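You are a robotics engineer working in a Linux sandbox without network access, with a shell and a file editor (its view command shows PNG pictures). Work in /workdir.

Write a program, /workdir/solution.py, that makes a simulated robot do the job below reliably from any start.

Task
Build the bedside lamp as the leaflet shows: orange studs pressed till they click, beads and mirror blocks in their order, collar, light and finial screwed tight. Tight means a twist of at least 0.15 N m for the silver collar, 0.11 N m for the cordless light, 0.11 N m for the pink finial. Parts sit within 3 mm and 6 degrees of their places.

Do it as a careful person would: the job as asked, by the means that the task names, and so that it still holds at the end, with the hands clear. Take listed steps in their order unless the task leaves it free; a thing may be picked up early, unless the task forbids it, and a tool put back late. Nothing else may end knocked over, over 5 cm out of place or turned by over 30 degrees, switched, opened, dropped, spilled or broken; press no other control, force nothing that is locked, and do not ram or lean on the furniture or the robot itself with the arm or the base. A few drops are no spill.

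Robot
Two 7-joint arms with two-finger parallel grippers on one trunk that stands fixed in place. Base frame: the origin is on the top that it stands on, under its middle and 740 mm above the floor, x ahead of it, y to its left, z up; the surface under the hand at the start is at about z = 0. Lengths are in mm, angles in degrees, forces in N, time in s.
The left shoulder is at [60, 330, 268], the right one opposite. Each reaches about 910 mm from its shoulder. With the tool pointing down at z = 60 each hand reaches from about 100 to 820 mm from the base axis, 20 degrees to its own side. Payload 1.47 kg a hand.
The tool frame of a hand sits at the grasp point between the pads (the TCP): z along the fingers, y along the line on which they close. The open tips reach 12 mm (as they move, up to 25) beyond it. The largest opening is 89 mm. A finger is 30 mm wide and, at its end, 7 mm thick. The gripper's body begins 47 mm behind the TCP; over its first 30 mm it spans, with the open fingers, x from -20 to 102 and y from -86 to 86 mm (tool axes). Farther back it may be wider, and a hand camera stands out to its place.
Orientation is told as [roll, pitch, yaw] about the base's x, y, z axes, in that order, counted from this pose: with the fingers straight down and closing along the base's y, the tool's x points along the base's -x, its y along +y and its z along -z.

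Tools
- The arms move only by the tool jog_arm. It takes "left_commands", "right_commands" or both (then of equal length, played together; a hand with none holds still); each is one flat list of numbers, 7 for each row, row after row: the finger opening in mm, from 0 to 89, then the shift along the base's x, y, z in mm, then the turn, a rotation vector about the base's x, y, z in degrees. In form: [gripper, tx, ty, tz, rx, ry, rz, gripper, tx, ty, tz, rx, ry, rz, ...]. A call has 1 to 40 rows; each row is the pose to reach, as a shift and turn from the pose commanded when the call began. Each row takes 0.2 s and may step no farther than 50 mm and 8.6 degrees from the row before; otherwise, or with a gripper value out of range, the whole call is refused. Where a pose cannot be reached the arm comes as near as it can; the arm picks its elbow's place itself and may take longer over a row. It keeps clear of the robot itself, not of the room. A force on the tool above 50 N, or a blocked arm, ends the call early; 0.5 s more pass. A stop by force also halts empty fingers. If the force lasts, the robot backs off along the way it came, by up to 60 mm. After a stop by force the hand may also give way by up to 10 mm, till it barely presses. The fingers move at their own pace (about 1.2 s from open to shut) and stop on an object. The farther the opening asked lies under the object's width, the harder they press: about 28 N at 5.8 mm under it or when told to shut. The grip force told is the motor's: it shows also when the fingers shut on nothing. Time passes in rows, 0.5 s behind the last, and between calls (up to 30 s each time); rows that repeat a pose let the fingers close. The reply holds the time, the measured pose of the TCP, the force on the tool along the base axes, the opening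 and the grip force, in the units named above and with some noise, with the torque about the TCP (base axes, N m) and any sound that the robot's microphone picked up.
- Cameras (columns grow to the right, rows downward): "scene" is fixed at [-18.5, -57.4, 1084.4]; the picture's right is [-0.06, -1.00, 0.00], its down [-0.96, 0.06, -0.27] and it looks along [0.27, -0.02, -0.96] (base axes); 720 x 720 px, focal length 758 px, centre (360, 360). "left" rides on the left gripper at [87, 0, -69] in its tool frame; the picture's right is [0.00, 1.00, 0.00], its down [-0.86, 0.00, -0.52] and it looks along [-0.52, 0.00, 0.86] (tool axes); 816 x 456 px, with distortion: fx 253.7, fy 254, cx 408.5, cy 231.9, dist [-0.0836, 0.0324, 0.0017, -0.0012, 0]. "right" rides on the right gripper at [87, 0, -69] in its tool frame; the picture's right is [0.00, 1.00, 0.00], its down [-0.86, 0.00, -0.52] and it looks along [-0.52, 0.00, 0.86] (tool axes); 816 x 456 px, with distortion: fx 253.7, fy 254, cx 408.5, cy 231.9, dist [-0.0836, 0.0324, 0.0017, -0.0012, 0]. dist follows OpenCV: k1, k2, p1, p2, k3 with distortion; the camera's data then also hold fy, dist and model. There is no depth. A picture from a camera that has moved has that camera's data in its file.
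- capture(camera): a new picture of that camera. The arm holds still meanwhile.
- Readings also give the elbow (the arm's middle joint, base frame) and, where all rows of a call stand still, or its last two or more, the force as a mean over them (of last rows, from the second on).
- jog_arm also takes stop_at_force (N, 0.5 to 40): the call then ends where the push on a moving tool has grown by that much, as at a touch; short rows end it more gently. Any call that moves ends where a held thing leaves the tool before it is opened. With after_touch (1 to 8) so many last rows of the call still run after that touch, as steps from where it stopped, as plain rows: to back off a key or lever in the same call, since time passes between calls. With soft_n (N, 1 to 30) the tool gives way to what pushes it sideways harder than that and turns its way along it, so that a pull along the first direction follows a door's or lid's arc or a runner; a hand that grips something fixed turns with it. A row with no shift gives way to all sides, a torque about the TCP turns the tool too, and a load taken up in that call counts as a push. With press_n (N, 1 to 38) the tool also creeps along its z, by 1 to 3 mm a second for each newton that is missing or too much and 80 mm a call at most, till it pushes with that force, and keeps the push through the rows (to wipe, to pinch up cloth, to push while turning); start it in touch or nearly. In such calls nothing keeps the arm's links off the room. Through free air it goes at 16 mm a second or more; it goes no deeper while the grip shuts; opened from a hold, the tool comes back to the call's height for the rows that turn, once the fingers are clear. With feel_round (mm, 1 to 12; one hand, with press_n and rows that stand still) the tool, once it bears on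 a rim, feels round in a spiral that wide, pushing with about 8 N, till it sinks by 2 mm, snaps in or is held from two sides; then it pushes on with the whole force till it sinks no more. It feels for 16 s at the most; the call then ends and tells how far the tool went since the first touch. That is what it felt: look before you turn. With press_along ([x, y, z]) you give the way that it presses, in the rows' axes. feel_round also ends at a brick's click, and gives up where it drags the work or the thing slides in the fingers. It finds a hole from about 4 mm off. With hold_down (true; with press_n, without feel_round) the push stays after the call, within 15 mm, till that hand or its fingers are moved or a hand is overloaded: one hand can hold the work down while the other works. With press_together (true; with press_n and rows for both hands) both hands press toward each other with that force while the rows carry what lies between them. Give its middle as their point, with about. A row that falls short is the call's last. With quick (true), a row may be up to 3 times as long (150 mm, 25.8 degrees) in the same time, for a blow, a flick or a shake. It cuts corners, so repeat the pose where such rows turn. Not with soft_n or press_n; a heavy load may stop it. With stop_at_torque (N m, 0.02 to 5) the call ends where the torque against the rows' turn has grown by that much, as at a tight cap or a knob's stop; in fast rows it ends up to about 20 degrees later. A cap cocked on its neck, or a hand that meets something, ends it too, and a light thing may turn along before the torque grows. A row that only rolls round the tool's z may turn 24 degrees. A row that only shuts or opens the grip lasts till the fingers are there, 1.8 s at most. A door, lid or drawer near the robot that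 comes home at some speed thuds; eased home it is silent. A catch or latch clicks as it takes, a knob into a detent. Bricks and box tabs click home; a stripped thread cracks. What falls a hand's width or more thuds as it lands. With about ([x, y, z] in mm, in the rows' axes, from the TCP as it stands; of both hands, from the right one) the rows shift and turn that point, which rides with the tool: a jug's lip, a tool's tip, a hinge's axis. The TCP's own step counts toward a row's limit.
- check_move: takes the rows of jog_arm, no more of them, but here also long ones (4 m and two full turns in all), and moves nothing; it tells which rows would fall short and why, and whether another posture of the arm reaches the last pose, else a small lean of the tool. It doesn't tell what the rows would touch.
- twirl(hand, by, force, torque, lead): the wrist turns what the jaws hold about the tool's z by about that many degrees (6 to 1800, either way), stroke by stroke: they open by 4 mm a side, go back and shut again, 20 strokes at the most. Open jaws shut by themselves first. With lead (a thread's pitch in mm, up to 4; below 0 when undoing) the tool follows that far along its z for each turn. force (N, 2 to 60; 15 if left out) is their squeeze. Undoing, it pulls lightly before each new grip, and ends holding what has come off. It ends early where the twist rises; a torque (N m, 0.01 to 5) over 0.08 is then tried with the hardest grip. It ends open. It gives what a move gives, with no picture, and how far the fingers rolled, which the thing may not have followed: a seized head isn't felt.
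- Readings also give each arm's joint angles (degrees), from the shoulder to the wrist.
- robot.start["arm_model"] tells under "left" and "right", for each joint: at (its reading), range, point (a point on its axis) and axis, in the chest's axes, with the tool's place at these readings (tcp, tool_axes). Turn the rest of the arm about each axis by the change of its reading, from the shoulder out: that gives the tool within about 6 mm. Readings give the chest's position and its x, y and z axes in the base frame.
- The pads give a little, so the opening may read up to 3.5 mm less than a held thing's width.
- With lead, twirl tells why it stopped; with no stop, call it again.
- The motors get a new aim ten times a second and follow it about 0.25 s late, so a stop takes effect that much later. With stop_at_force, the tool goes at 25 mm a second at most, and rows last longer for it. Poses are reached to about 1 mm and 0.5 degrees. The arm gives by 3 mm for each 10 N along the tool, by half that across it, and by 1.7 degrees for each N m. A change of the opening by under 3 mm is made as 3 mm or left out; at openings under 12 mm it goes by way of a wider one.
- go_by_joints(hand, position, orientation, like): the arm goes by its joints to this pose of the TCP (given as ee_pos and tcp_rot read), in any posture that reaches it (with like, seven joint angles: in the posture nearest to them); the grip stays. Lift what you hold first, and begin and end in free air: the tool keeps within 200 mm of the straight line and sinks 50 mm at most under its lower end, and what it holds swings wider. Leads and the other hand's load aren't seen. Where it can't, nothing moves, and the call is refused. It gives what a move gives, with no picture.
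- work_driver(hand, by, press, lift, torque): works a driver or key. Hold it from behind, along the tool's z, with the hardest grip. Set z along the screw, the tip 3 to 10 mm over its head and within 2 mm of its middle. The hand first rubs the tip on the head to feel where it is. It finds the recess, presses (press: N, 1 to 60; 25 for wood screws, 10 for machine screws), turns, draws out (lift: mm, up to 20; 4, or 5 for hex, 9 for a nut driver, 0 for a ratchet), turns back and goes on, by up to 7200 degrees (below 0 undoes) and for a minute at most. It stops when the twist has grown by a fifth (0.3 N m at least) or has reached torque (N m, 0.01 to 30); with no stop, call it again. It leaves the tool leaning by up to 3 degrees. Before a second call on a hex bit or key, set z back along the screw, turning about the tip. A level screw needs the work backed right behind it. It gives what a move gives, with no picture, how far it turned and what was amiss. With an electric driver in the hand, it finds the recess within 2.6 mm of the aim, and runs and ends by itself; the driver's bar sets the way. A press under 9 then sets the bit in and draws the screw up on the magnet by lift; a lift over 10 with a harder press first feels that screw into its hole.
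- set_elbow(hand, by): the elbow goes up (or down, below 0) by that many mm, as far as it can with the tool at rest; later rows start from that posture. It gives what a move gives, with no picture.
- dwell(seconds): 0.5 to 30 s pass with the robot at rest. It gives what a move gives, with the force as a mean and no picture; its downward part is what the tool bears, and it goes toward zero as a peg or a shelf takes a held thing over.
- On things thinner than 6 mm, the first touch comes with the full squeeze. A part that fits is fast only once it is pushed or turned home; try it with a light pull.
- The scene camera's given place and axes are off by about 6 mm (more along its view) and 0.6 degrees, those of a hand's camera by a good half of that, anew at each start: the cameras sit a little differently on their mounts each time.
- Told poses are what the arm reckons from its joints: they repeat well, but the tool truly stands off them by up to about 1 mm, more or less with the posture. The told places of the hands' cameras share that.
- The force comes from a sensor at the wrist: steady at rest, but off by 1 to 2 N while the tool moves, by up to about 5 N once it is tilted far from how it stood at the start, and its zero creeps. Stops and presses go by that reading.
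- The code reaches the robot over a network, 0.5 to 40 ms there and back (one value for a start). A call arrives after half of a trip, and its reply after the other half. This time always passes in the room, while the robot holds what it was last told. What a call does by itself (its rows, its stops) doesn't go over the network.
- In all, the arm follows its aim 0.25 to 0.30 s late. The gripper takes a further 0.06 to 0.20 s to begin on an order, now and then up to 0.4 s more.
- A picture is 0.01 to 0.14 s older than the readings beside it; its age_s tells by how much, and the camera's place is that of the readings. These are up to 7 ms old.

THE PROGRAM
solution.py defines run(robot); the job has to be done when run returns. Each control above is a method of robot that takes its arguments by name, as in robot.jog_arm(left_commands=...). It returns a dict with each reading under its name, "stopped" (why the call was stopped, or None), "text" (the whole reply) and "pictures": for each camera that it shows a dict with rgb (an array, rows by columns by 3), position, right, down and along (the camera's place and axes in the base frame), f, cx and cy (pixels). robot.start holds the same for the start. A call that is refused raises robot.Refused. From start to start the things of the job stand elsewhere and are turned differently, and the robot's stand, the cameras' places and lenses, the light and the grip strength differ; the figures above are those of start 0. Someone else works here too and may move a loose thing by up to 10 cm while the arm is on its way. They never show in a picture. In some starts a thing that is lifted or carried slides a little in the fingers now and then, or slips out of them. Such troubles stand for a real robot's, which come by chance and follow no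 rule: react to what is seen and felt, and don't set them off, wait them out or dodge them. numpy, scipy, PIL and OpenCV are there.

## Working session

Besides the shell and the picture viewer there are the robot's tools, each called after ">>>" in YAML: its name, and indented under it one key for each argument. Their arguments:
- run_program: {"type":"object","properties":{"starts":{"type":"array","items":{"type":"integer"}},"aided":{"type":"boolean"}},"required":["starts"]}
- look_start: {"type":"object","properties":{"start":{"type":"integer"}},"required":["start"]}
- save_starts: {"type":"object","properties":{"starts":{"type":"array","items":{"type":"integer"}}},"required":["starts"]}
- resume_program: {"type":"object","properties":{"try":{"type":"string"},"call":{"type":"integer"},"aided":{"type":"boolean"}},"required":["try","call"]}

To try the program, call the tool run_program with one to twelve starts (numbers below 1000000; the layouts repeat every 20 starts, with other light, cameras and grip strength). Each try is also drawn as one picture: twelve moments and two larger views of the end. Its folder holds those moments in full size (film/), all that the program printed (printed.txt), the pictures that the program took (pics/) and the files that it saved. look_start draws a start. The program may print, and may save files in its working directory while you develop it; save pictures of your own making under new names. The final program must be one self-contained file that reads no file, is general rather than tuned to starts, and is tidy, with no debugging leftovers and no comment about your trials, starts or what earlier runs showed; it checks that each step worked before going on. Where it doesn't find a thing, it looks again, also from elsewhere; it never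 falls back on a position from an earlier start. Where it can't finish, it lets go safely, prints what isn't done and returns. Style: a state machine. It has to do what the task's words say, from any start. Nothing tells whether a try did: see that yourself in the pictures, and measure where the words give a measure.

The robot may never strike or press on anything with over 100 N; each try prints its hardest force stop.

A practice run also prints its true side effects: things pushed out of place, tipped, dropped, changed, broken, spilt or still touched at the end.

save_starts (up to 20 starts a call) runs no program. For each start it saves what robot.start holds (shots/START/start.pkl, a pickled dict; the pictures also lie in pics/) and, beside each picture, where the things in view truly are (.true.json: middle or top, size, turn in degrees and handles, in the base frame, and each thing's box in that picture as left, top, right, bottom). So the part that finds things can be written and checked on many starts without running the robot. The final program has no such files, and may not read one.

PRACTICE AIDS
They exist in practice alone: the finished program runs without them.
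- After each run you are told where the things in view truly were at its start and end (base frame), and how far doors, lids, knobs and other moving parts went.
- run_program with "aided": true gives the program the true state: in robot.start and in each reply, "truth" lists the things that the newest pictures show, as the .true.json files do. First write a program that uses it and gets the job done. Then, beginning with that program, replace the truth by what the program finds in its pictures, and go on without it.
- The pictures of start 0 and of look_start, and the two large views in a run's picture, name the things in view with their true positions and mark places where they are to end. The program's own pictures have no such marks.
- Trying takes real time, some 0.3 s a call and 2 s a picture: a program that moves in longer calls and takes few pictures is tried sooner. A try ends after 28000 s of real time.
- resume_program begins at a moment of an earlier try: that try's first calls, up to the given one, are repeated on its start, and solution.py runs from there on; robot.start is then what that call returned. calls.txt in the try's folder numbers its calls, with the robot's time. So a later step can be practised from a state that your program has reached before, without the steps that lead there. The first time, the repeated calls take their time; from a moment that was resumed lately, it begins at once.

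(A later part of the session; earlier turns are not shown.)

```bash
cd /workdir; cat src/g_plans.py; cat dev/skew.py; cat dev/sq.py; python3 dev/sq.py 026
```

```text
# ----------------------------------------------------------------------------- choosing hand poses

LEANS = np.arange(-40, 86, 5)
LEANED = np.array([hand_frame(0, lean) for lean in LEANS])


def cheapest(arms, position, frame, cost, ways, solids):
    """Yields approaches to the poses that can be reached, the cheapest first.

    Each way is an opening, a slant (0 from above, 1 along the fingers) and what it costs.
    """
    found, order = [], np.argsort(cost)
    for start in range(0, len(order), 60):
        batch = order[start:start + 60]
        while found and found[0].cost < cost[batch[0]] + 2:
            yield found.pop(0)
        for arm, (opening, slant, extra) in product(arms, ways):
            way_out = unit(UP * (1 - slant) - frame[batch, :, 2] * slant)
            found += arm.approaches(position[batch], frame[batch], opening, cost[batch] + extra, solids, way_out)
        found.sort(key=lambda approach: approach.cost)
    yield from found


def from_above(arms, point, held_at, frames, opening):
    """Approaches that lower a point, given in the tool frame, onto a point of the room."""
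    frames, solids = np.array(frames), arms[0].room.solids()
    return cheapest(arms, point - frames @ held_at, frames, np.zeros(len(frames)), [(opening, 0, 0)], solids)


def viewpoints(arms, point, distance, earlier, solids, subject):
    """Approaches from which a camera sees a point, from another side than the earlier views."""
    yaws, leans = lattice(np.arange(0, 360, 20), [0, -20, -40, 20], [0]).T[:2]
    frame = np.array([hand_frame(yaw, lean) for yaw, lean in zip(yaws, leans)])
    position = point - frame[:, :, 2] * distance
    lens = position + frame @ LENS
    cost = np.abs(leans + 8) / 12
    for view in earlier:
        cost += 3 * np.maximum(unit(lens - point) @ unit(view.position - point) - 0.65, 0) / 0.35 * 2
    sight = np.linspace(point, lens, 40, axis=1)[:, 3:]
    cost += 10 * (clearance(solids + STAND + arms[0].room.columns, sight) < 8)
    in_the_way = solids + (subject.solids() if subject else [])
    yield from cheapest(arms, position, frame, cost, [(FULL_OPEN, 1, 0)], in_the_way)


def rightings(load):
    """For each lean of the hand: what it costs to set its load down so, and the TCP's height over the floor."""
    kind, upward = load.kind, LEANED[:, 2].T
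    under_load = -(load.points() @ upward).min(0)
    under_hand = np.maximum(6 - (BODY @ upward).min(0), 1.5 - (finger_points(kind.width) @ upward).min(0))
    fall = np.maximum(under_hand - under_load, 0)
    tilt = np.degrees(np.arccos(np.clip(load.axis @ upward, -1, 1)))
    cost = np.where(tilt < kind.wobble, 6 * (tilt / kind.wobble) ** 2, 15 + np.abs(tilt - 90) / 3)
    return cost + fall / 3 + (LEANS / 60) ** 4, under_load + fall


def can_fit(load, room):
    """Whether a part sits straight and deep enough in the fingers to go to its place as it is."""
    kind, grip = load.kind, load.at(load.kind.grip)
    if angle_between(load.axis, UP @ hand_frame(0, room.lean)) > 6 or tip_reach(kind.width) - grip[2] < kind.depth / 4:
        return False
    if not room.lean:
        return abs(grip[0]) < (3.0 if kind.twist else 7.0)
    post = Solid.rod(load.foot, load.at(room.step.lead_in), POST_RADIUS)
    return (abs(grip[0]) < 12 and post.distance(BODY).min() > 4.2
            and ((finger_points(kind.width) - load.foot) @ load.axis).min() > -0.8)


def grip_yaws(part):
    """Yaws of the hand that suit a part, each with its cost: the fingers should close across its axis."""
    if part.kind.square:
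        return [(bearing(side) + turned, 0) for side in part.frame.T[:2] if abs(side[2]) < 0.4 for turned in (90, 270)]
    lying = np.hypot(*part.axis[:2])
    askew = [(turned, abs(np.sin(np.radians(turned))) * lying) for turned in range(0, 360, 15)]
    return [(bearing(part.axis) + turned, 30 * share * (share > 0.1)) for turned, share in askew if share < 0.6]


def grips(arms, part):
    """Approaches that take a part by its sides: fit for its place if that can be, else fit for righting it."""
    kind, room = part.kind, arms[0].room
    shares = (1, 0.7, 0.45, 0.2) + (1.5,) * int(60 < part.tilt < 120)
    poses = []
    for (yaw, askew), lean in product(grip_yaws(part), LEANS):
        frame = hand_frame(yaw, lean)
        tried = lean % 10 == 0 or lean == room.lean or part.tilt > 8 and not askew
        for shift, share in product((0, -5, 5, -9, 9), shares) if tried else ():
            position = part.at(kind.grip) - frame @ [shift, 0, tip_reach(kind.width) - kind.depth * share]
            poses.append((position, frame, askew + abs(shift) / 4 + abs(lean - room.lean) / 20 + 6 * (1 - share)))
    position, frame, cost = (np.array(column) for column in zip(*poses))
    others = room.solids(part)
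    free = clearance(others, placed(finger_points(kind.width), position, frame), enough=2.0) > 0.7
    position, frame, cost = position[free], frame[free], cost[free]
    for i, pose in enumerate(zip(position, frame)):
        load = part.seen_from(*pose)
        cost[i] += 0 if can_fit(load, room) else 8 + room.lean / 6 + rightings(load)[0].min()
    for miss in lattice([-2, 2], [-2, 2], [0]) if len(cost) else ():
        fingers = placed(finger_points(kind.width + SPREAD), position + miss, frame)
        cost += 1.5 * (clearance(others, fingers, enough=2.0) < 0)
    ways = [(kind.width + SPREAD, 0.8, 1)]
    if not (kind is SHADE and part.bottom > 60):     # a shade that hangs on the light comes off along its own axis
        ways += [(kind.width + SPREAD, 0, 0), (kind.width + SPREAD / 2, 0, 3)]
    return cheapest(arms, position, frame, cost, ways, room.solids())


def landed(part):
    """How a part comes to rest on the mat when it is let go."""
    return resting(part.kind, part.centre, MAT_TOP, 0 if part.tilt < part.kind.wobble else 90,
                   part.yaw if part.tilt < 10 else bearing(part.axis))


def set_downs(arm):
    """Approaches that put the arm's load on a free spot of the mat, as upright as can be and good to take again."""
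    room, load = arm.room, arm.load
    inner = room.mat.half - load.kind.radius
    low, high = room.mat.centre - inner + 35, room.mat.centre + inner - 50
    spots = lattice(np.arange(high[0], low[0], -30), np.arange(low[1], high[1], 30), [MAT_TOP])
    solids = [solid for part in room.parts() for solid in part.solids()]
    free = clearance(solids, spots[:, None] + UP * 8, enough=200.0) - load.kind.radius
    lamp = room.base.foot if room.base else room.mat.centre
    awkward = 240 / np.maximum(free, 1) + np.abs(spots[:, 1] - arm.sign * 150) / 200
    for middle, room_wanted in ((arm.chain.shoulder, 310), (arm.other.chain.shoulder, 310), (lamp, 170)):
        awkward += np.maximum(room_wanted - np.linalg.norm((spots - middle)[:, :2], axis=1), 0) / 10
    costs, heights = rightings(load)
    poses = []
    for spot, i, yaw in product(np.argsort(awkward)[:25], np.argsort(costs)[:4], range(0, 360, 30)):
        frame = hand_frame(yaw, LEANS[i])
        position = (spots[spot] - frame @ load.centre) * [1, 1, 0] + UP * (MAT_TOP + heights[i])
        poses.append((position, frame, costs[i] + awkward[spot]))
    position, frame, cost = (np.array(column) for column in zip(*poses))
    found = cheapest([arm], position, frame, cost, [(load.kind.width + SPREAD, 0, 0)], room.solids())
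    weighed = []
    for approach in islice(found, 14):
        part = landed(load.moved(approach.position, approach.frame))
        again = next((grip.cost for grip in grips([arm, arm.other], part)), 60)
        approach.cost += again
        weighed.append(approach)
        if len(weighed) > 2 and again < (17 if part.tilt > 45 else 6) + room.lean / 6:
            break
    return chain(sorted(weighed, key=lambda approach: approach.cost), found)


def fittings(arm):
    """Approaches that bring the arm's load to its pin or post, square with the base."""
    load, room = arm.load, arm.room
    period = np.gcd(load.kind.period, 90) if load.kind.period else 5
    yaws = room.place.yaw - bearing(hand_frame(0, room.lean) @ load.frame[:, 0]) + np.arange(0, 360, period)
    foot = room.place.at(0 if load.kind is STUD or room.lean else room.step.lead_in)
    return from_above([arm], foot, load.foot, [hand_frame(yaw, room.lean) for yaw in yaws], load.kind.width + SPREAD)
import os
START=int(os.getcwd().split('start')[-1]) if 'start' in os.getcwd() else 0
RNG=np.random.default_rng(START)
for k,a in zip((5,7,9),RNG.permutation([7,-8,14,-25,36,45,-42])): LEAFLET[k].skew=float(a)
Step.part=property(lambda s: Part(s.kind,s.place,turn(UP*getattr(s,'skew',0))))
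_askew=LampBuilder.askew
LampBuilder.askew=lambda self,block: 0.0 if getattr(self.step,'skew',0) else _askew(self,block)
_choose=LampBuilder.choose
def choose(self):
    n=len(self.room.built)
    if n and getattr(LEAFLET[n-1],'skew',0): note('SKEWED',n-1,LEAFLET[n-1].skew); LEAFLET[n-1].skew=0
    if n>=11: return self.finish
    if time.time()-T0>8000: return self.give_up
    return _choose(self)
LampBuilder.choose=choose
import glob,re,sys
for run in sorted(glob.glob('runs/%s_*'%sys.argv[1])):
    L=open(run+'/trace.txt').read().splitlines(); print('==',run[-2:]); chk=''; n=0
    for i,l in enumerate(L):
        if l.startswith('SKEWED'): print(l)
        if ' covered #' in l: print('   cov',re.search(r'score (\S+) askew (\S+)',l).groups(),end='\n' if 'SETBACK' in L[i+1] or 'STATE' in L[i+1] else '')
        if ' check #' in l and 'mirror' in l:
            m=re.search(r'yaw (\S+) score (\S+) high (\S+) askew (\S+)',l); t=re.search(r'true tilt \S+ yaw (\S+) (.*)',l); chk='seen yaw %d sc %s hi %s askew %s true %s'%(int(m[1])%90,m[2],m[3],m[4],t and (float(t[1])%90,t[2]))
        if re.match(r'STATE take_hold (5|7|9) ',l):
            j=i+1
            while not L[j].startswith('STATE'): j+=1
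            J=[x for x in L[i:j] if 'jog_a' in x]; k=[a for a,x in enumerate(J) if 'stop_at_force' in x]
            if not k: print('   hold',l.split()[2],chk,L[j-1][:60]); continue
            g=lambda x:(re.findall(r'\[([^\]]*)\]',x),re.search(r' w (\S+)',x)[1],'STOP' if 'row ' in x else '')
            a=g(J[k[0]]); b=g(J[k[0]+1]) if len(J)>k[0]+1 else None
            print('   hold',l.split()[2],chk,'| rpy',a[0][1].split(),int(a[0][1].split()[2])%90,'z',a[0][0].split()[2],a[2],'open',a[1],'-> w',b and b[1],'F',b and b[0][2], 'FAIL' if 'SETBACK' in L[j-1] else '')
            n+='SETBACK' in L[j-1]
            if n>=2: break
== 60
SKEWED 5 45.0
   cov ('0.37', '-43.2')   cov ('0.38', '-43.9')   cov ('0.35', '-44.0')
   hold 5 seen yaw 0 sc 0.55 hi 1.1 askew -44.9 true (1.0, '[45.0, 73.0]') | rpy ['0', '35', '103'] 13 z 75.9  open 42.0 -> w 28.0 F 1 1 1 
   hold 5 seen yaw 13 sc 0.47 hi 1.1 askew -31.0 true (14.0, '[45.0, 73.0]') | rpy ['0', '35', '117'] 27 z 75.8  open 42.0 -> w 28.8 F 0 0 1 
   hold 5 seen yaw 27 sc 0.60 hi 1.0 askew -17.7 true (28.0, '[45.0, 73.0]') | rpy ['0', '35', '-140'] 40 z 75.  open 42.4 -> w 28.0 F  2 -2  0 
   hold 5 seen yaw 39 sc 0.52 hi 1.3 askew -5.5 true (40.0, '[45.0, 73.0]') | rpy ['0', '35', '-45'] 45 z 75.5  open 42.0 -> w 28.0 F 0 0 0 
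   cov ('0.46', '0.6')
SKEWED 7 36.0
   cov ('0.46', '35.4')   cov ('0.55', '35.7')   cov ('0.54', '35.7')
   hold 7 seen yaw 86 sc 0.45 hi 0.7 askew 41.4 true (81.0, '[86.0, 114.0]') | rpy ['0', '35', '-17'] 73 z 115.9  open 41.2 -> w 28.0 F  0 -1  1 
   hold 7 seen yaw 85 sc 0.39 hi 0.6 askew 40.3 true (73.0, '[86.0, 114.0]') | rpy ['0', '35', '-18'] 72 z 116.2  open 41.2 -> w 28.0 F 1 3 0 
   hold 7 seen yaw 71 sc 0.41 hi 0.9 askew 27.0 true (73.0, '[86.0, 114.0]') | rpy ['0', '35', '-31'] 59 z 115.8  open 41.6 -> w 28.0 F 0 1 1 
   hold 7 seen yaw 53 sc 0.56 hi 1.2 askew 8.5 true (59.0, '[86.0, 114.0]') | rpy ['0', '35', '-45'] 45 z 116.6  open 42.0 -> w 33.2 F 0 0 1 FAIL
   hold 7 seen yaw 58 sc 0.43 hi -0.3 askew 13.4 true (56.0, '[86.0, 114.0]') | rpy ['0', '35', '135'] 45 z 116.4  open 41.6 -> w 28.0 F -2 -1  1 
   cov ('0.40', '9.2')   cov ('0.31', '9.4')   cov ('0.37', '1.7')
   hold 9 seen yaw 34 sc 0.29 hi 1.3 askew -17.1 true (46.0, '[114.0, 142.0]') | rpy ['0', '0', '-55'] 35 z 154.4  open 42.0 -> w 32.8 F 0 0 0 FAIL
== 62
SKEWED 5 7.0
   cov ('0.42', '6.1')   cov ('0.43', '5.8')   cov ('0.41', '6.7')
   hold 5 seen yaw 63 sc 0.47 hi 0.5 askew 5.4 true (65.0, '[45.0, 73.0]') | rpy ['0', '35', '-31'] 59 z 75.9  open 41.6 -> w 28.1 F  0  0 -1 
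   cov ('0.31', '-5.0')   cov ('0.39', '0.8')
SKEWED 7 -42.0
   cov ('0.41', '-43.2')   cov ('0.39', '-41.9')   cov ('0.43', '-42.8')
   hold 7 seen yaw 16 sc 0.40 hi 0.6 askew -42.2 true (16.0, '[86.0, 114.0]') | rpy ['0', '35', '120'] 30 z 116.6  open 42.1 -> w 28.3 F  0  0 -1 
   hold 7 seen yaw 34 sc 0.48 hi 0.6 askew -23.9 true (30.0, '[86.0, 114.0]') | rpy ['0', '35', '-42'] 48 z 116.2  open 41.2 -> w 34.7 F 0 0 0 FAIL
   hold 7 seen yaw 20 sc 0.28 hi -0.4 askew -37.0 true (30.0, '[86.0, 114.0]') | rpy ['0', '35', '-57'] 33 z 115.8  open 41.6 -> w 36.3 F  2  0 -1 FAIL
== 63
SKEWED 5 14.0
   cov ('0.47', '12.2')   cov ('0.51', '12.9')   cov ('0.50', '14.0')
   hold 5 seen yaw 25 sc 0.46 hi 0.2 askew 13.4 true (27.0, '[45.0, 73.0]') | rpy ['0', '35', '13'] 13 z 75.5  open 41.6 -> w 28.7 F  0  0 -1 
   cov ('0.47', '1.3')
SKEWED 7 -25.0
   cov ('0.66', '-23.1')   cov ('0.52', '-24.6')   cov ('0.48', '-24.7')
   hold 7 seen yaw 80 sc 0.52 hi 0.3 askew -21.6 true (78.0, '[86.0, 114.0]') | rpy ['0', '35', '-86'] 4 z 116.8  open 41.3 -> w 33.9 F  1 -3  2 FAIL
   hold 7 seen yaw 83 sc 0.34 hi -0.6 askew -19.8 true (82.0, '[86.0, 114.0]') | rpy ['0', '35', '7'] 7 z 116.1  open 41.6 -> w 28.3 F 1 1 0 
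   hold 7 seen yaw 5 sc 0.34 hi -0.6 askew -7.5 true (7.0, '[86.0, 114.0]') | rpy ['0', '35', '-76'] 14 z 116.3  open 41.6 -> w 28.0 F  1  0 -1 
   cov ('0.39', '-1.3')
   hold 9 seen yaw 10 sc 0.29 hi 0.5 askew 42.6 true (11.0, '[114.0, 142.0]') | rpy ['0', '0', '-79'] 11 z 154.  open 41.6 -> w 31.8 F  0 -1  0 
SKEWED 9 45.0
== 64
SKEWED 5 36.0
   cov ('0.50', '36.5')   cov ('0.44', '36.0')   cov ('0.38', '36.4')
   hold 5 seen yaw 31 sc 0.40 hi 0.5 askew 44.5 true (23.0, '[45.0, 73.0]') | rpy ['0', '35', '109'] 19 z 75.5  open 41.6 -> w 28.1 F 1 1 1 
   hold 5 seen yaw 15 sc 0.45 hi 1.7 askew 28.1 true (19.0, '[45.0, 73.0]') | rpy ['0', '35', '3'] 3 z 75.6  open 41.6 -> w 34.3 F 0 0 0 FAIL
   hold 5 seen yaw 17 sc 0.37 hi 2.1 askew 30.8 true (19.0, '[45.0, 73.0]') | rpy ['0', '35', '95'] 5 z 75.4  open 41.2 -> w 34.0 F 1 2 2 FAIL
== 66
SKEWED 5 -8.0
   cov ('0.46', '-6.4')   cov ('0.48', '-7.0')   cov ('0.39', '-7.4')
   hold 5 seen yaw 84 sc 0.42 hi 0.6 askew -5.8 true (82.0, '[45.0, 73.0]') | rpy ['0', '35', '0'] 0 z 75.4  open 41.5 -> w 28.1 F 0 0 1 
   cov ('0.46', '0.9')
SKEWED 7 7.0
   cov ('0.50', '5.7')   cov ('0.40', '7.5')   cov ('0.43', '7.9')
   hold 7 seen yaw 9 sc 0.36 hi -0.0 askew 9.0 true (7.0, '[86.0, 114.0]') | rpy ['0', '35', '0'] 0 z 116.3  open 41.5 -> w 28.1 F 0 0 1 
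   cov ('0.48', '-0.1')
SKEWED 9 -42.0
   cov ('0.37', '-41.1')   cov ('0.40', '-40.3')   cov ('0.45', '-41.0')
   hold 9 seen yaw 48 sc 0.37 hi -0.4 askew -41.8 true (49.0, '[127.0, 155.0]') | rpy ['0', '0', '-119'] 61 z 154.4  open 42.5 -> w 28.1 F 3 1 1 
   hold 9 seen yaw 63 sc 0.46 hi 0.4 askew -26.2 true (61.0, '[127.0, 155.0]') | rpy ['0', '0', '-103'] 77 z 154.  open 42.0 -> w 34.3 F 0 0 1 FAIL
   hold 9 seen yaw 62 sc 0.54 hi 0.8 askew -27.7 true (59.0, '[127.0, 155.0]') | rpy ['0', '0', '166'] 76 z 154.7  open 41.5 -> w 34.3 F  1 -1 -1 FAIL
== 69
SKEWED 5 7.0
   cov ('0.47', '3.9')
SKEWED 7 -42.0
   cov ('0.40', '-41.7')   cov ('0.44', '-40.2')   cov ('0.43', '-40.9')
   hold 7 seen yaw 43 sc 0.40 hi 0.1 askew 43.9 true (47.0, '[86.0, 114.0]') | rpy ['0', '34', '120'] 30 z 116.3  open 42.0 -> w 34.3 F 1 1 1 FAIL
   hold 7 seen yaw 51 sc 0.28 hi -0.8 askew -38.4 true (46.0, '[86.0, 114.0]') | rpy ['0', '35', '154'] 64 z 116.5  open 42.0 -> w 36.5 F 0 0 0 FAIL
== 70
SKEWED 5 -25.0
   cov ('0.40', '-24.9')   cov ('0.48', '-24.1')   cov ('0.34', '-32.8')
   hold 5 seen yaw 48 sc 0.57 hi 0.7 askew -22.3 true (45.0, '[45.0, 73.0]') | rpy ['0', '35', '-119'] 61 z 75.7  open 42.1 -> w 34.5 F 0 0 0 FAIL
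   hold 5 seen yaw 36 sc 0.38 hi -0.6 askew -33.9 true (45.0, '[45.0, 73.0]') | rpy ['0', '35', '50'] 50 z 75.2  open 42.3 -> w 35.2 F 0 1 0 FAIL
== 72
SKEWED 5 -25.0
   cov ('0.50', '-26.1')   cov ('0.48', '-23.8')   cov ('0.48', '-23.8')
   hold 5 seen yaw 72 sc 0.51 hi 0.8 askew -27.8 true (75.0, '[45.0, 73.0]') | rpy ['0', '35', '-95'] 85 z 75.2  open 41.5 -> w 28.1 F 0 0 1 
   hold 5 seen yaw 85 sc 0.42 hi 0.8 askew -14.2 true (85.0, '[45.0, 73.0]') | rpy ['0', '35', '-81'] 9 z 75.2  open 42.3 -> w 28.1 F  0 -1  0 
   cov ('0.54', '-3.4')
SKEWED 7 36.0
   cov ('0.46', '39.8')   cov ('0.48', '36.4')   cov ('0.39', '36.7')
   hold 7 seen yaw 43 sc 0.56 hi 0.5 askew 33.8 true (46.0, '[86.0, 114.0]') | rpy ['0', '35', '30'] 30 z 115.2  open 41.5 -> w 33.9 F 0 0 1 FAIL
   hold 7 seen yaw 28 sc 0.26 hi -0.5 askew 29.4 true (34.0, '[86.0, 114.0]') | rpy ['0', '35', '106'] 16 z 116.3  open 41.5 -> w 35.1 F 0 0 1 FAIL
== 74
SKEWED 5 36.0
   cov ('0.42', '35.7')   cov ('0.39', '36.2')   cov ('0.40', '36.4')
   hold 5 seen yaw 12 sc 0.47 hi 0.5 askew 36.5 true (13.0, '[45.0, 73.0]') | rpy ['0', '35', '-91'] 89 z 76.1  open 42.4 -> w 28.1 F 0 0 1 
   hold 5 seen yaw 87 sc 0.52 hi 0.6 askew 21.3 true (0.0, '[45.0, 73.0]') | rpy ['0', '35', '-106'] 74 z 75.5  open 41.3 -> w 33.5 F 0 0 1 FAIL
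   hold 5 seen yaw 86 sc 0.33 hi -0.3 askew 20.5 true (85.0, '[45.0, 73.0]') | rpy ['0', '35', '-106'] 74 z 75.1  open 41.6 -> w 28.1 F 0 0 1 
   hold 5 seen yaw 73 sc 0.31 hi 1.2 askew 7.2 true (74.0, '[45.0, 73.0]') | rpy ['0', '35', '67'] 67 z 75.4  open 42.4 -> w 28.1 F 0 0 0 
   cov ('0.46', '-0.7')
   hold 7 seen yaw 37 sc 0.26 hi 1.9 askew -37.5 true (52.0, '[73.0, 101.0]') | rpy ['0', '35', '127'] 37 z 115.7  open 41.6 -> w 38.1 F 2 0 2 FAIL
== 75
SKEWED 5 14.0
   cov ('0.44', '14.2')   cov ('0.44', '14.7')   cov ('0.40', '14.3')
   hold 5 seen yaw 40 sc 0.36 hi 0.6 askew 8.7 true (45.0, '[45.0, 73.0]') | rpy ['0', '35', '122'] 32 z 75.4  open 42.4 -> w 28.0 F 0 0 0 
   cov ('0.43', '0.8')
SKEWED 7 -8.0
   cov ('0.49', '-9.9')   cov ('0.47', '-10.1')   cov ('0.36', '-8.6')
   hold 7 seen yaw 25 sc 0.44 hi 0.3 askew -5.9 true (23.0, '[86.0, 114.0]') | rpy ['0', '35', '-58'] 32 z 116.  open 42.0 -> w 28.0 F  1 -1  0 
   cov ('0.43', '-0.5')
SKEWED 9 -25.0
   cov ('0.30', '-27.9')   cov ('0.36', '-26.1')   cov ('0.27', '-27.0')
   hold 9 seen yaw 2 sc 0.48 hi -0.1 askew -29.1 true (5.0, '[127.0, 155.0]') | rpy ['0', '0', '-165'] 15 z 154.5  open 42.4 -> w 28.0 F  1 -3  1 
   hold 9 seen yaw 15 sc 0.29 hi 0.2 askew -16.0 true (15.0, '[127.0, 155.0]') | rpy ['0', '0', '-62'] 28 z 153.7  open 42.0 -> w 28.0 F 1 2 0 
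   cov ('0.40', '-9.5')   cov ('0.37', '-5.9')   cov ('0.39', '-3.6')
== 76
SKEWED 5 36.0
   cov ('0.34', '36.6')   cov ('0.42', '36.3')   cov ('0.43', '36.1')
   hold 5 seen yaw 65 sc 0.50 hi 0.4 askew 42.3 true (59.0, '[45.0, 73.0]') | rpy ['0', '35', '-128'] 52 z 75.3  open 42.0 -> w 28.0 F 0 1 0 
   hold 5 seen yaw 51 sc 0.56 hi 0.3 askew 28.7 true (52.0, '[45.0, 73.0]') | rpy ['0', '35', '-142'] 38 z 75.8  open 42.0 -> w 28.4 F  0 -1  1 
   hold 5 seen yaw 34 sc 0.48 hi 0.5 askew 11.7 true (39.0, '[45.0, 73.0]') | rpy ['0', '35', '-157'] 23 z 76.  open 42.0 -> w 34.4 F  0 -1  2 FAIL
   hold 5 seen yaw 34 sc 0.37 hi -0.5 askew 12.8 true (39.0, '[45.0, 73.0]') | rpy ['0', '35', '-158'] 22 z 75.4  open 42.0 -> w 34.4 F 0 0 1 FAIL
== 77
SKEWED 5 36.0
   cov ('0.61', '35.3')   cov ('0.46', '35.9')   cov ('0.37', '35.2')
   hold 5 seen yaw 58 sc 0.41 hi -0.2 askew 39.0 true (55.0, '[45.0, 73.0]') | rpy ['0', '35', '-135'] 45 z 75.2  open 41.6 -> w 28.4 F  1 -3  0 
   hold 5 seen yaw 41 sc 0.51 hi -0.4 askew 22.6 true (45.0, '[45.0, 73.0]') | rpy ['0', '35', '29'] 29 z 75.7  open 41.6 -> w 28.4 F -2 -2  1 
   hold 5 seen yaw 21 sc 0.41 hi -0.4 askew 1.7 true (27.0, '[45.0, 73.0]') | rpy ['0', '35', '-71'] 19 z 76.  open 42.1 -> w 28.1 F 0 0 0 
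   cov ('0.57', '0.3')
SKEWED 7 45.0
   cov ('0.52', '-43.3')   cov ('0.48', '-44.7')   cov ('0.51', '45.0')
   hold 7 seen yaw 53 sc 0.41 hi -0.1 askew 33.8 true (64.0, '[86.0, 114.0]') | rpy ['0', '35', '40'] 40 z 116.9  open 42.1 -> w 37.3 F 0 0 1 FAIL
   hold 7 seen yaw 69 sc 0.31 hi -0.8 askew -37.3 true (64.0, '[86.0, 114.0]') | rpy ['0', '35', '173'] 83 z 116.  open 41.6 -> w 37.3 F  2  1 -1 FAIL
```

```bash
cd /workdir; cat src/f_arm.py; cat src/z_dev.py
```

```text
# ----------------------------------------------------------------------------- moving an arm

@dataclass
class Approach:
    """A straight way in to a pose, from a posture above everything on the table."""
    arm: "Arm"
    position: np.ndarray
    frame: np.ndarray
    way_out: np.ndarray
    opening: float
    entry: np.ndarray
    cost: float

    def is_like(self, other):
        return self.arm is other.arm and np.abs(self.entry - other.entry).max() < 25


class Arm:
    """One arm with its gripper and camera."""

    def __init__(self, robot, side, room):
        self.robot, self.side, self.room = robot, side, room
        self.sign = 1 if side == "left" else -1
        self.chain = Chain(robot.start["arm_model"][side], np.array(robot.start["chest position"]))
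        self.home = self.posture([230, self.sign * 630, 430], 180 + self.sign * 50)
        self.other = None
        self.load = None
        self.opening = FULL_OPEN
        self.way_out, self.entry_height = UP, 0.0
        self.chance, self.variety = np.random.default_rng(0), 0.0
        self.read(robot.start)
        self.idle_force = self.force
        self.mount = Mount(robot.start["pictures"][side], self.position, self.frame)

    def read(self, reply):
        self.position = np.array(reply[self.side + "_ee_pos"], float)
        self.frame = Rotation.from_euler("xyz", reply[self.side + "_tcp_rot"], degrees=True).as_matrix() @ TOOL_DOWN
        self.joints = np.array(reply[self.side + "_joint angles"], float)
        self.force = np.array(reply[self.side + "_contact_force"], float)
        self.width = reply[self.side + "_grip_width"]
        self.stopped, self.rolled = reply["stopped"], reply.get("fingers rolled", 0.0)
        self.listen(reply)
        self.reply = reply  # DEV

    def listen(self, reply):
        heard = str(reply.get("heard"))
        self.room.clicks = max(self.room.clicks + heard.count("snap") - heard.count("pop"), 0)

    def call(self, control, **arguments):
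        try:
            self.read(getattr(self.robot, control)(**arguments))
        except self.robot.Refused as refusal:
            note("    refused", control, refusal, self.joints, arguments.get("like"))  # DEV
            raise Setback(f"{control} was refused") from refusal
        trace(self, control, arguments)  # DEV
        if self.load and self.width < self.load.kind.width - 5:
            name, self.load, self.room.last_seen = self.load.kind.name, None, self.position
            raise Setback(f"the {name} slipped out of the fingers")

    @property
    def held(self):
        """The load in the base frame."""
        return self.load.moved(self.position, self.frame)

    @property
    def push(self):
        """The force on the tool, less what the sensor reads in free air."""
        return self.force - self.idle_force

    @property
    def give(self):
        """By how much that force has bent the arm."""
        return self.frame @ (GIVE * (self.push @ self.frame))

    def look(self):
        reply = self.robot.capture(camera=self.side)
        self.listen(reply)
        view = View(reply["pictures"][self.side], self.mount, Part(FINGERS, self.position, self.frame), self.width)
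        record(self, view, reply)  # DEV
        return view

    # Straight moves

    def rows(self, shift, spin, pace):
        count = int(np.ceil(max(np.linalg.norm(shift) / pace, np.linalg.norm(spin) / 8, 1)))
        shares = np.r_[np.linspace(0, 1, min(count, 39) + 1)[1:], 1][:, None]
        rows = np.c_[np.full(len(shares), self.opening), shares * shift, shares * spin]
        return {self.side + "_commands": rows.ravel().tolist()}

    def nudge(self, shift, spin=(0, 0, 0), pace=4.0, **options):
        """Moves the pose that the motors aim at."""
        self.call("jog_arm", **self.rows(shift, spin, pace), **options)

    def jog(self, position, frame=None, pace=40.0, **options):
        spin = turn_between(self.frame, self.frame if frame is None else frame)
        self.nudge(position - self.position, spin, pace, **options)

    def is_at(self, position, frame, within=3.0):
        return (np.linalg.norm(position - self.position) < within
                and np.linalg.norm(turn_between(self.frame, frame)) < within)

    def move(self, position, frame=None, pace=40.0, **options):
        """Goes straight to a pose and makes sure that it got there."""
        frame = self.frame if frame is None else frame
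        self.jog(position, frame, pace, **options)
        if not self.stopped and not self.is_at(position, frame, 2.0):
            self.jog(position, frame, pace, **options)
        if not self.is_at(position, frame):
            raise Setback(f"the {self.side} hand did not get through")

    def can_move(self, position, frame):
        rows = self.rows(position - self.position, turn_between(self.frame, frame), 40.0)
        return "every row is in reach" in self.robot.check_move(**rows)["text"]

    def stand(self, rows=1, **options):
        self.call("jog_arm", **{self.side + "_commands": [self.opening, 0, 0, 0, 0, 0, 0] * rows}, **options)

    def set_opening(self, opening):
        self.opening = float(np.clip(opening, 0, FULL_OPEN))
        self.stand()

    def release(self):
        """Opens the fingers and tells where the load was left."""
        part, self.load = self.held, None
        self.set_opening(part.kind.width + SPREAD)
        return part

    # Moves in touch

    def relax(self):
        """Gives way to what pushes on the tool, till it is nearly free."""
        for _ in range(6):
            if np.abs(self.give).max() > 0.55:
                self.nudge(self.give)

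    def feel_down(self, push, spiral):
        """Feels round on a rim for the way in, and pushes on till the load sinks no more."""
        self.stand(5, press_n=push, feel_round=spiral, press_along=[0, 0, -1])
        self.relax()

    def press_for_click(self, most):
        """Pushes down step by step, giving way sideways, till a click or that force; then lets off."""
        way = np.zeros(3)
        while not self.room.clicks and self.push[2] < most and way[2] > -3 * most * GIVE[2]:
            shift = np.round(self.give * [1, 1, 0] - UP * 2)
            self.nudge(shift)
            if self.stopped:
                return
            way += shift
        self.nudge(-way)

    def is_held_back(self):
        """Whether the load resists a light pull."""
        self.nudge(UP * 4, pace=0.8, stop_at_force=4)
        held = bool(self.stopped) or self.push[2] < -3
        note('    pull', held)  # DEV
        self.relax()
        return held

    # Keeping clear

    def posture(self, position, yaw):
        return self.chain.solve(np.array([position], float), hand_frame(yaw)[None])[0][0]

    def solids(self, q):
        """This arm in a posture, with the room that the robot wants between it and the other one."""
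        model, balls = self.chain, self.chain.links(q[None])[0]
        position, frame = model.pose(q)
        waist = model.foot + UP * 160
        rods = ((model.foot, waist, 100), (waist, model.shoulder + UP * 90, 135), (model.shoulder, balls[3], 125),
                (balls[3], balls[8], 125), (balls[8], position + frame[:, 2] * 50, 150))
        return [Solid.rod(*rod) for rod in rods]

    def gaps(self, q, position, frame, opening, solids, other):
        """Room left for the fingers and for the rest of the arm."""
        robot = STAND + other
        own = robot + self.chain.column
        fingers = placed(finger_points(opening), position, frame)
        rest = np.minimum(clearance(solids + own, placed(BODY, position, frame)),
                          clearance(solids + robot, self.chain.links(q), Chain.LINK_RADII))
        return np.minimum(clearance(solids, fingers), clearance(own, fingers) - 5), rest

    def level(self, frame):
        """Height of the TCP at which the hand and its load pass over everything."""
        points = np.vstack([BODY, finger_points(20.0)] + ([self.load.points()] if self.load else []))
        return self.room.top() + 30 - (points @ np.swapaxes(frame, -1, -2))[..., 2].min(-1)

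    def approaches(self, position, frame, opening, cost, solids, way_out=UP):
        """Those of the poses that the arm can come to on a straight way."""
        q, fine = self.chain.solve(position, frame)
        way_out = np.broadcast_to(way_out, position.shape)
        rise = np.maximum(self.level(frame) - position[:, 2], 0) / way_out[:, 2]
        cost = cost + np.abs(q) @ [0, 0, 1 / 60, 0, 1 / 120, 0, 1 / 360] + (q[:, 2] / 55) ** 2
        cost += 0.6 * self.is_parked + self.chance.uniform(0, self.variety, len(q))
        left, parked = np.flatnonzero(fine), self.other.solids(self.other.home)
        finger_gap, body_gap, slack = np.full((3, len(q)), 40.0)
        for share in (0, 0.04, 0.1, 0.18, 0.28, 0.4, 0.52, 0.64, 0.76, 0.88, 1):
            if not len(left):
                return []
            at = position[left] + way_out[left] * (rise[left] * share)[:, None]
            q[left], fine = self.chain.follow(q[left], at, frame[left], 3)
            fingers, rest = self.gaps(q[left], at, frame[left], opening, solids, parked)
            finger_gap[left], body_gap[left] = np.minimum(finger_gap[left], fingers), np.minimum(body_gap[left], rest)
            slack[left] = np.minimum(slack[left], self.chain.slack(q[left]))
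            left = left[fine & (fingers > 0.5) & (rest > 4) & (slack[left] > 4)]
        cost = cost + 20 / np.maximum(body_gap, 1) + 20 / np.maximum(slack, 1)
        return [Approach(self, position[i], frame[i], way_out[i], opening, q[i], cost[i]) for i in left]

    # Long moves

    def is_clear(self, start, end):
        """Whether the arm and its load pass everything while the joints turn evenly."""
        q = np.linspace(start, end, int(np.abs(end - start).max() / 4) + 2)
        position, frame, _, _ = self.chain.forward(q)
        solids, other = self.room.solids(), self.other.solids(self.other.joints)
        gaps = [*self.gaps(q, position, frame, self.width, solids, other)]
        if self.load:
            load = placed(self.load.points(), position, frame)
            gaps.append(clearance(solids + STAND + self.chain.column + other, load))
        return all(gap.min() > min(12, gap[0] - 1, gap[-1] - 1)
                   for gap in (np.min(gaps, 0), position[:, 2] - self.level(frame) + 28))

    def raised(self, q, by):
        position, frame = self.chain.pose(q)
        return self.chain.follow(q[None], position + UP * by, frame, 8)[0][0]

    def rise(self, most=np.inf):
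        """Backs out the way it came in, and goes up to above everything, or nearly if its reach ends there."""
        goal = min(self.level(self.frame), self.position[2] + most)
        entry = goal if self.way_out[2] > 0.99 else min(goal, self.entry_height)
        for way, height in ((self.way_out, entry), (UP, goal)):
            if height - self.position[2] > 3:
                self.jog(self.position + way * (height - self.position[2]) / way[2])
        if goal - self.position[2] > (15 if self.stopped else 80):
            raise Setback(f"the {self.side} hand cannot rise")

    def travel(self, goal):
        """Goes by the joints to a posture, over everything on the table."""
        self.rise()
        middle = self.posture([330, self.sign * 230, self.room.top() + 200], 180)
        lifted = [[self.raised(self.joints, by), self.raised(goal, by)] for by in (60, 130, 200)]
        routes = [[], lifted[0][:1], lifted[0][1:], [middle], *lifted, [lifted[1][0], middle, lifted[1][1]]]
        for route in routes:
            stops = [self.joints, *route, goal]
            if all(self.is_clear(a, b) for a, b in zip(stops, stops[1:])):
                for q in stops[1:]:
                    self.go_by_joints(q)
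                return
        raise Setback(f"no free way for the {self.side} arm")

    def go_by_joints(self, q):
        """Turns the joints evenly to a posture, in stages where the hand swings wide."""
        path = self.chain.forward(np.linspace(self.joints, q, 9))[0]
        swing = np.linalg.norm(path - np.linspace(path[0], path[-1], 9), axis=1).max()
        if swing > 130 or path[:, 2].min() < path[[0, -1], 2].min() - 35:
            self.go_by_joints((self.joints + q) / 2)
            return self.go_by_joints(q)
        position, frame = self.chain.pose(q)
        if np.abs(q - self.joints).max() > 2:
            angles = Rotation.from_matrix(frame @ TOOL_DOWN).as_euler("xyz", degrees=True)
            self.call("go_by_joints", hand=self.side, position=position.tolist(), orientation=angles.tolist(),
                      like=q.tolist())
            if not self.is_at(position, frame, 6.0):
                raise Setback(f"the {self.side} arm stopped on its way")
        self.way_out, self.idle_force = UP, self.force

    @property
    def is_parked(self):
        return self.is_at(*self.chain.pose(self.home), 10.0)

    def park(self):
        if not self.is_parked:
            self.travel(self.home)

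    def reaches(self, approach):
        """Goes to the start of an approach, and tells whether the robot confirms the way in from there."""
        self.rise()
        load = self.load
        try:
            self.travel(approach.entry)
        except Setback:
            if self.load is not load:
                raise
            note('   travel failed', sys.exc_info()[1])  # DEV
            return False
        self.way_out, self.entry_height = approach.way_out, self.position[2]
        return self.can_move(approach.position, approach.frame) or bool(note('   way in refused', np.round(approach.position), np.round(approach.entry)))  # DEV
        return self.can_move(approach.position, approach.frame)
import sys, pickle, time, traceback  # DEV
np.set_printoptions(precision=1, suppress=True, linewidth=200)  # DEV
TRACE, LOG, T0 = [], [], time.time()  # DEV
def note(*words):  # DEV
    if not TRACE: TRACE.append(open('trace.txt', 'w', buffering=1))  # DEV
    print(*words, file=TRACE[0])  # DEV
def trace(arm, control, arguments):  # DEV
    extra = {k: v for k, v in arguments.items() if not k.endswith('commands') and k not in ('hand', 'position', 'orientation', 'like')}  # DEV
    rpy = Rotation.from_matrix(arm.frame @ TOOL_DOWN).as_euler('xyz', degrees=True)  # DEV
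    note('      .', arm.side[0], control[:5], extra or '', np.round(arm.position, 1), np.round(rpy).astype(int), 'F', np.round(arm.force).astype(int), 'w', arm.width, np.round(arm.joints).astype(int) if control[0] == 'g' else '', (arm.stopped or '')[:130].replace('stopped in row', 'row'), arm.reply.get('heard') or '', [l.split(':')[1] for l in arm.reply['text'].splitlines() if 'first touch:' in l] or '')  # DEV
def record(arm, view, reply):  # DEV
    view.truth, view.number = reply.get('truth') or [], len(LOG)  # DEV
    pic = dict(reply['pictures'][arm.side]); pic['rgb'] = cv2.imencode('.png', pic['rgb'], [cv2.IMWRITE_PNG_COMPRESSION, 3])[1]  # DEV
    pose = lambda p: (p.kind.name, p.foot.copy(), p.frame.copy()) if p else None  # DEV
    entry = dict(tag=sys._getframe(2).f_code.co_name, side=arm.side, pic=pic, position=arm.position, frame=arm.frame, width=arm.width, truth=view.truth, load=pose(arm.load), mount=(arm.mount.place, arm.mount.axes, arm.mount.error.copy()), base=pose(arm.room.base), built=len(arm.room.built), loose=[pose(p) for p in arm.room.loose])  # DEV
    LOG.append(0); pickle.dump(entry, open('views.pks', 'ab'))  # DEV
def truth_of(part, views):  # DEV
    things = [t for v in views for t in v.truth if t['name'].split()[-1] == part.kind.name.split()[-1] and t['name'][:3] == part.kind.name[:3]]  # DEV
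    return min(things[::-1], key=lambda t: round(np.linalg.norm(t['centre'] - part.at(part.kind.height / 2)))) if things else None  # DEV
def audit(tag, part, views, *more):  # DEV
    t = truth_of(part, views)  # DEV
    against = ('err', part.at(part.kind.height / 2) - t['centre'], 'true tilt', t['tilt'], 'yaw', t['yaw'], t['foot_top_z']) if t else ()  # DEV
    note('   ', tag, '#%d' % views[-1].number, part.kind.name, part.foot, 'tilt %d yaw %d score %.2f' % (part.tilt, part.yaw, part.score), *more, *against)  # DEV
def in_hand(arm, view, part):  # DEV
    held = arm.held; t = truth_of(held, [view])  # DEV
    off = (t['centre'] - held.at(held.kind.height / 2)) @ arm.frame if t else None  # DEV
    note('    in hand #%d' % view.number, part.kind.name, 'score %.2f -> %.2f' % (held.score, part.score), 'seen', ((part.foot - held.foot) @ arm.frame)[:2], 'true', off, 'tilt', t and (t['tilt'], round(held.tilt)))  # DEV
def dump():  # DEV
    print('real time', round(time.time() - T0), 'pictures', len(LOG))  # DEV
```

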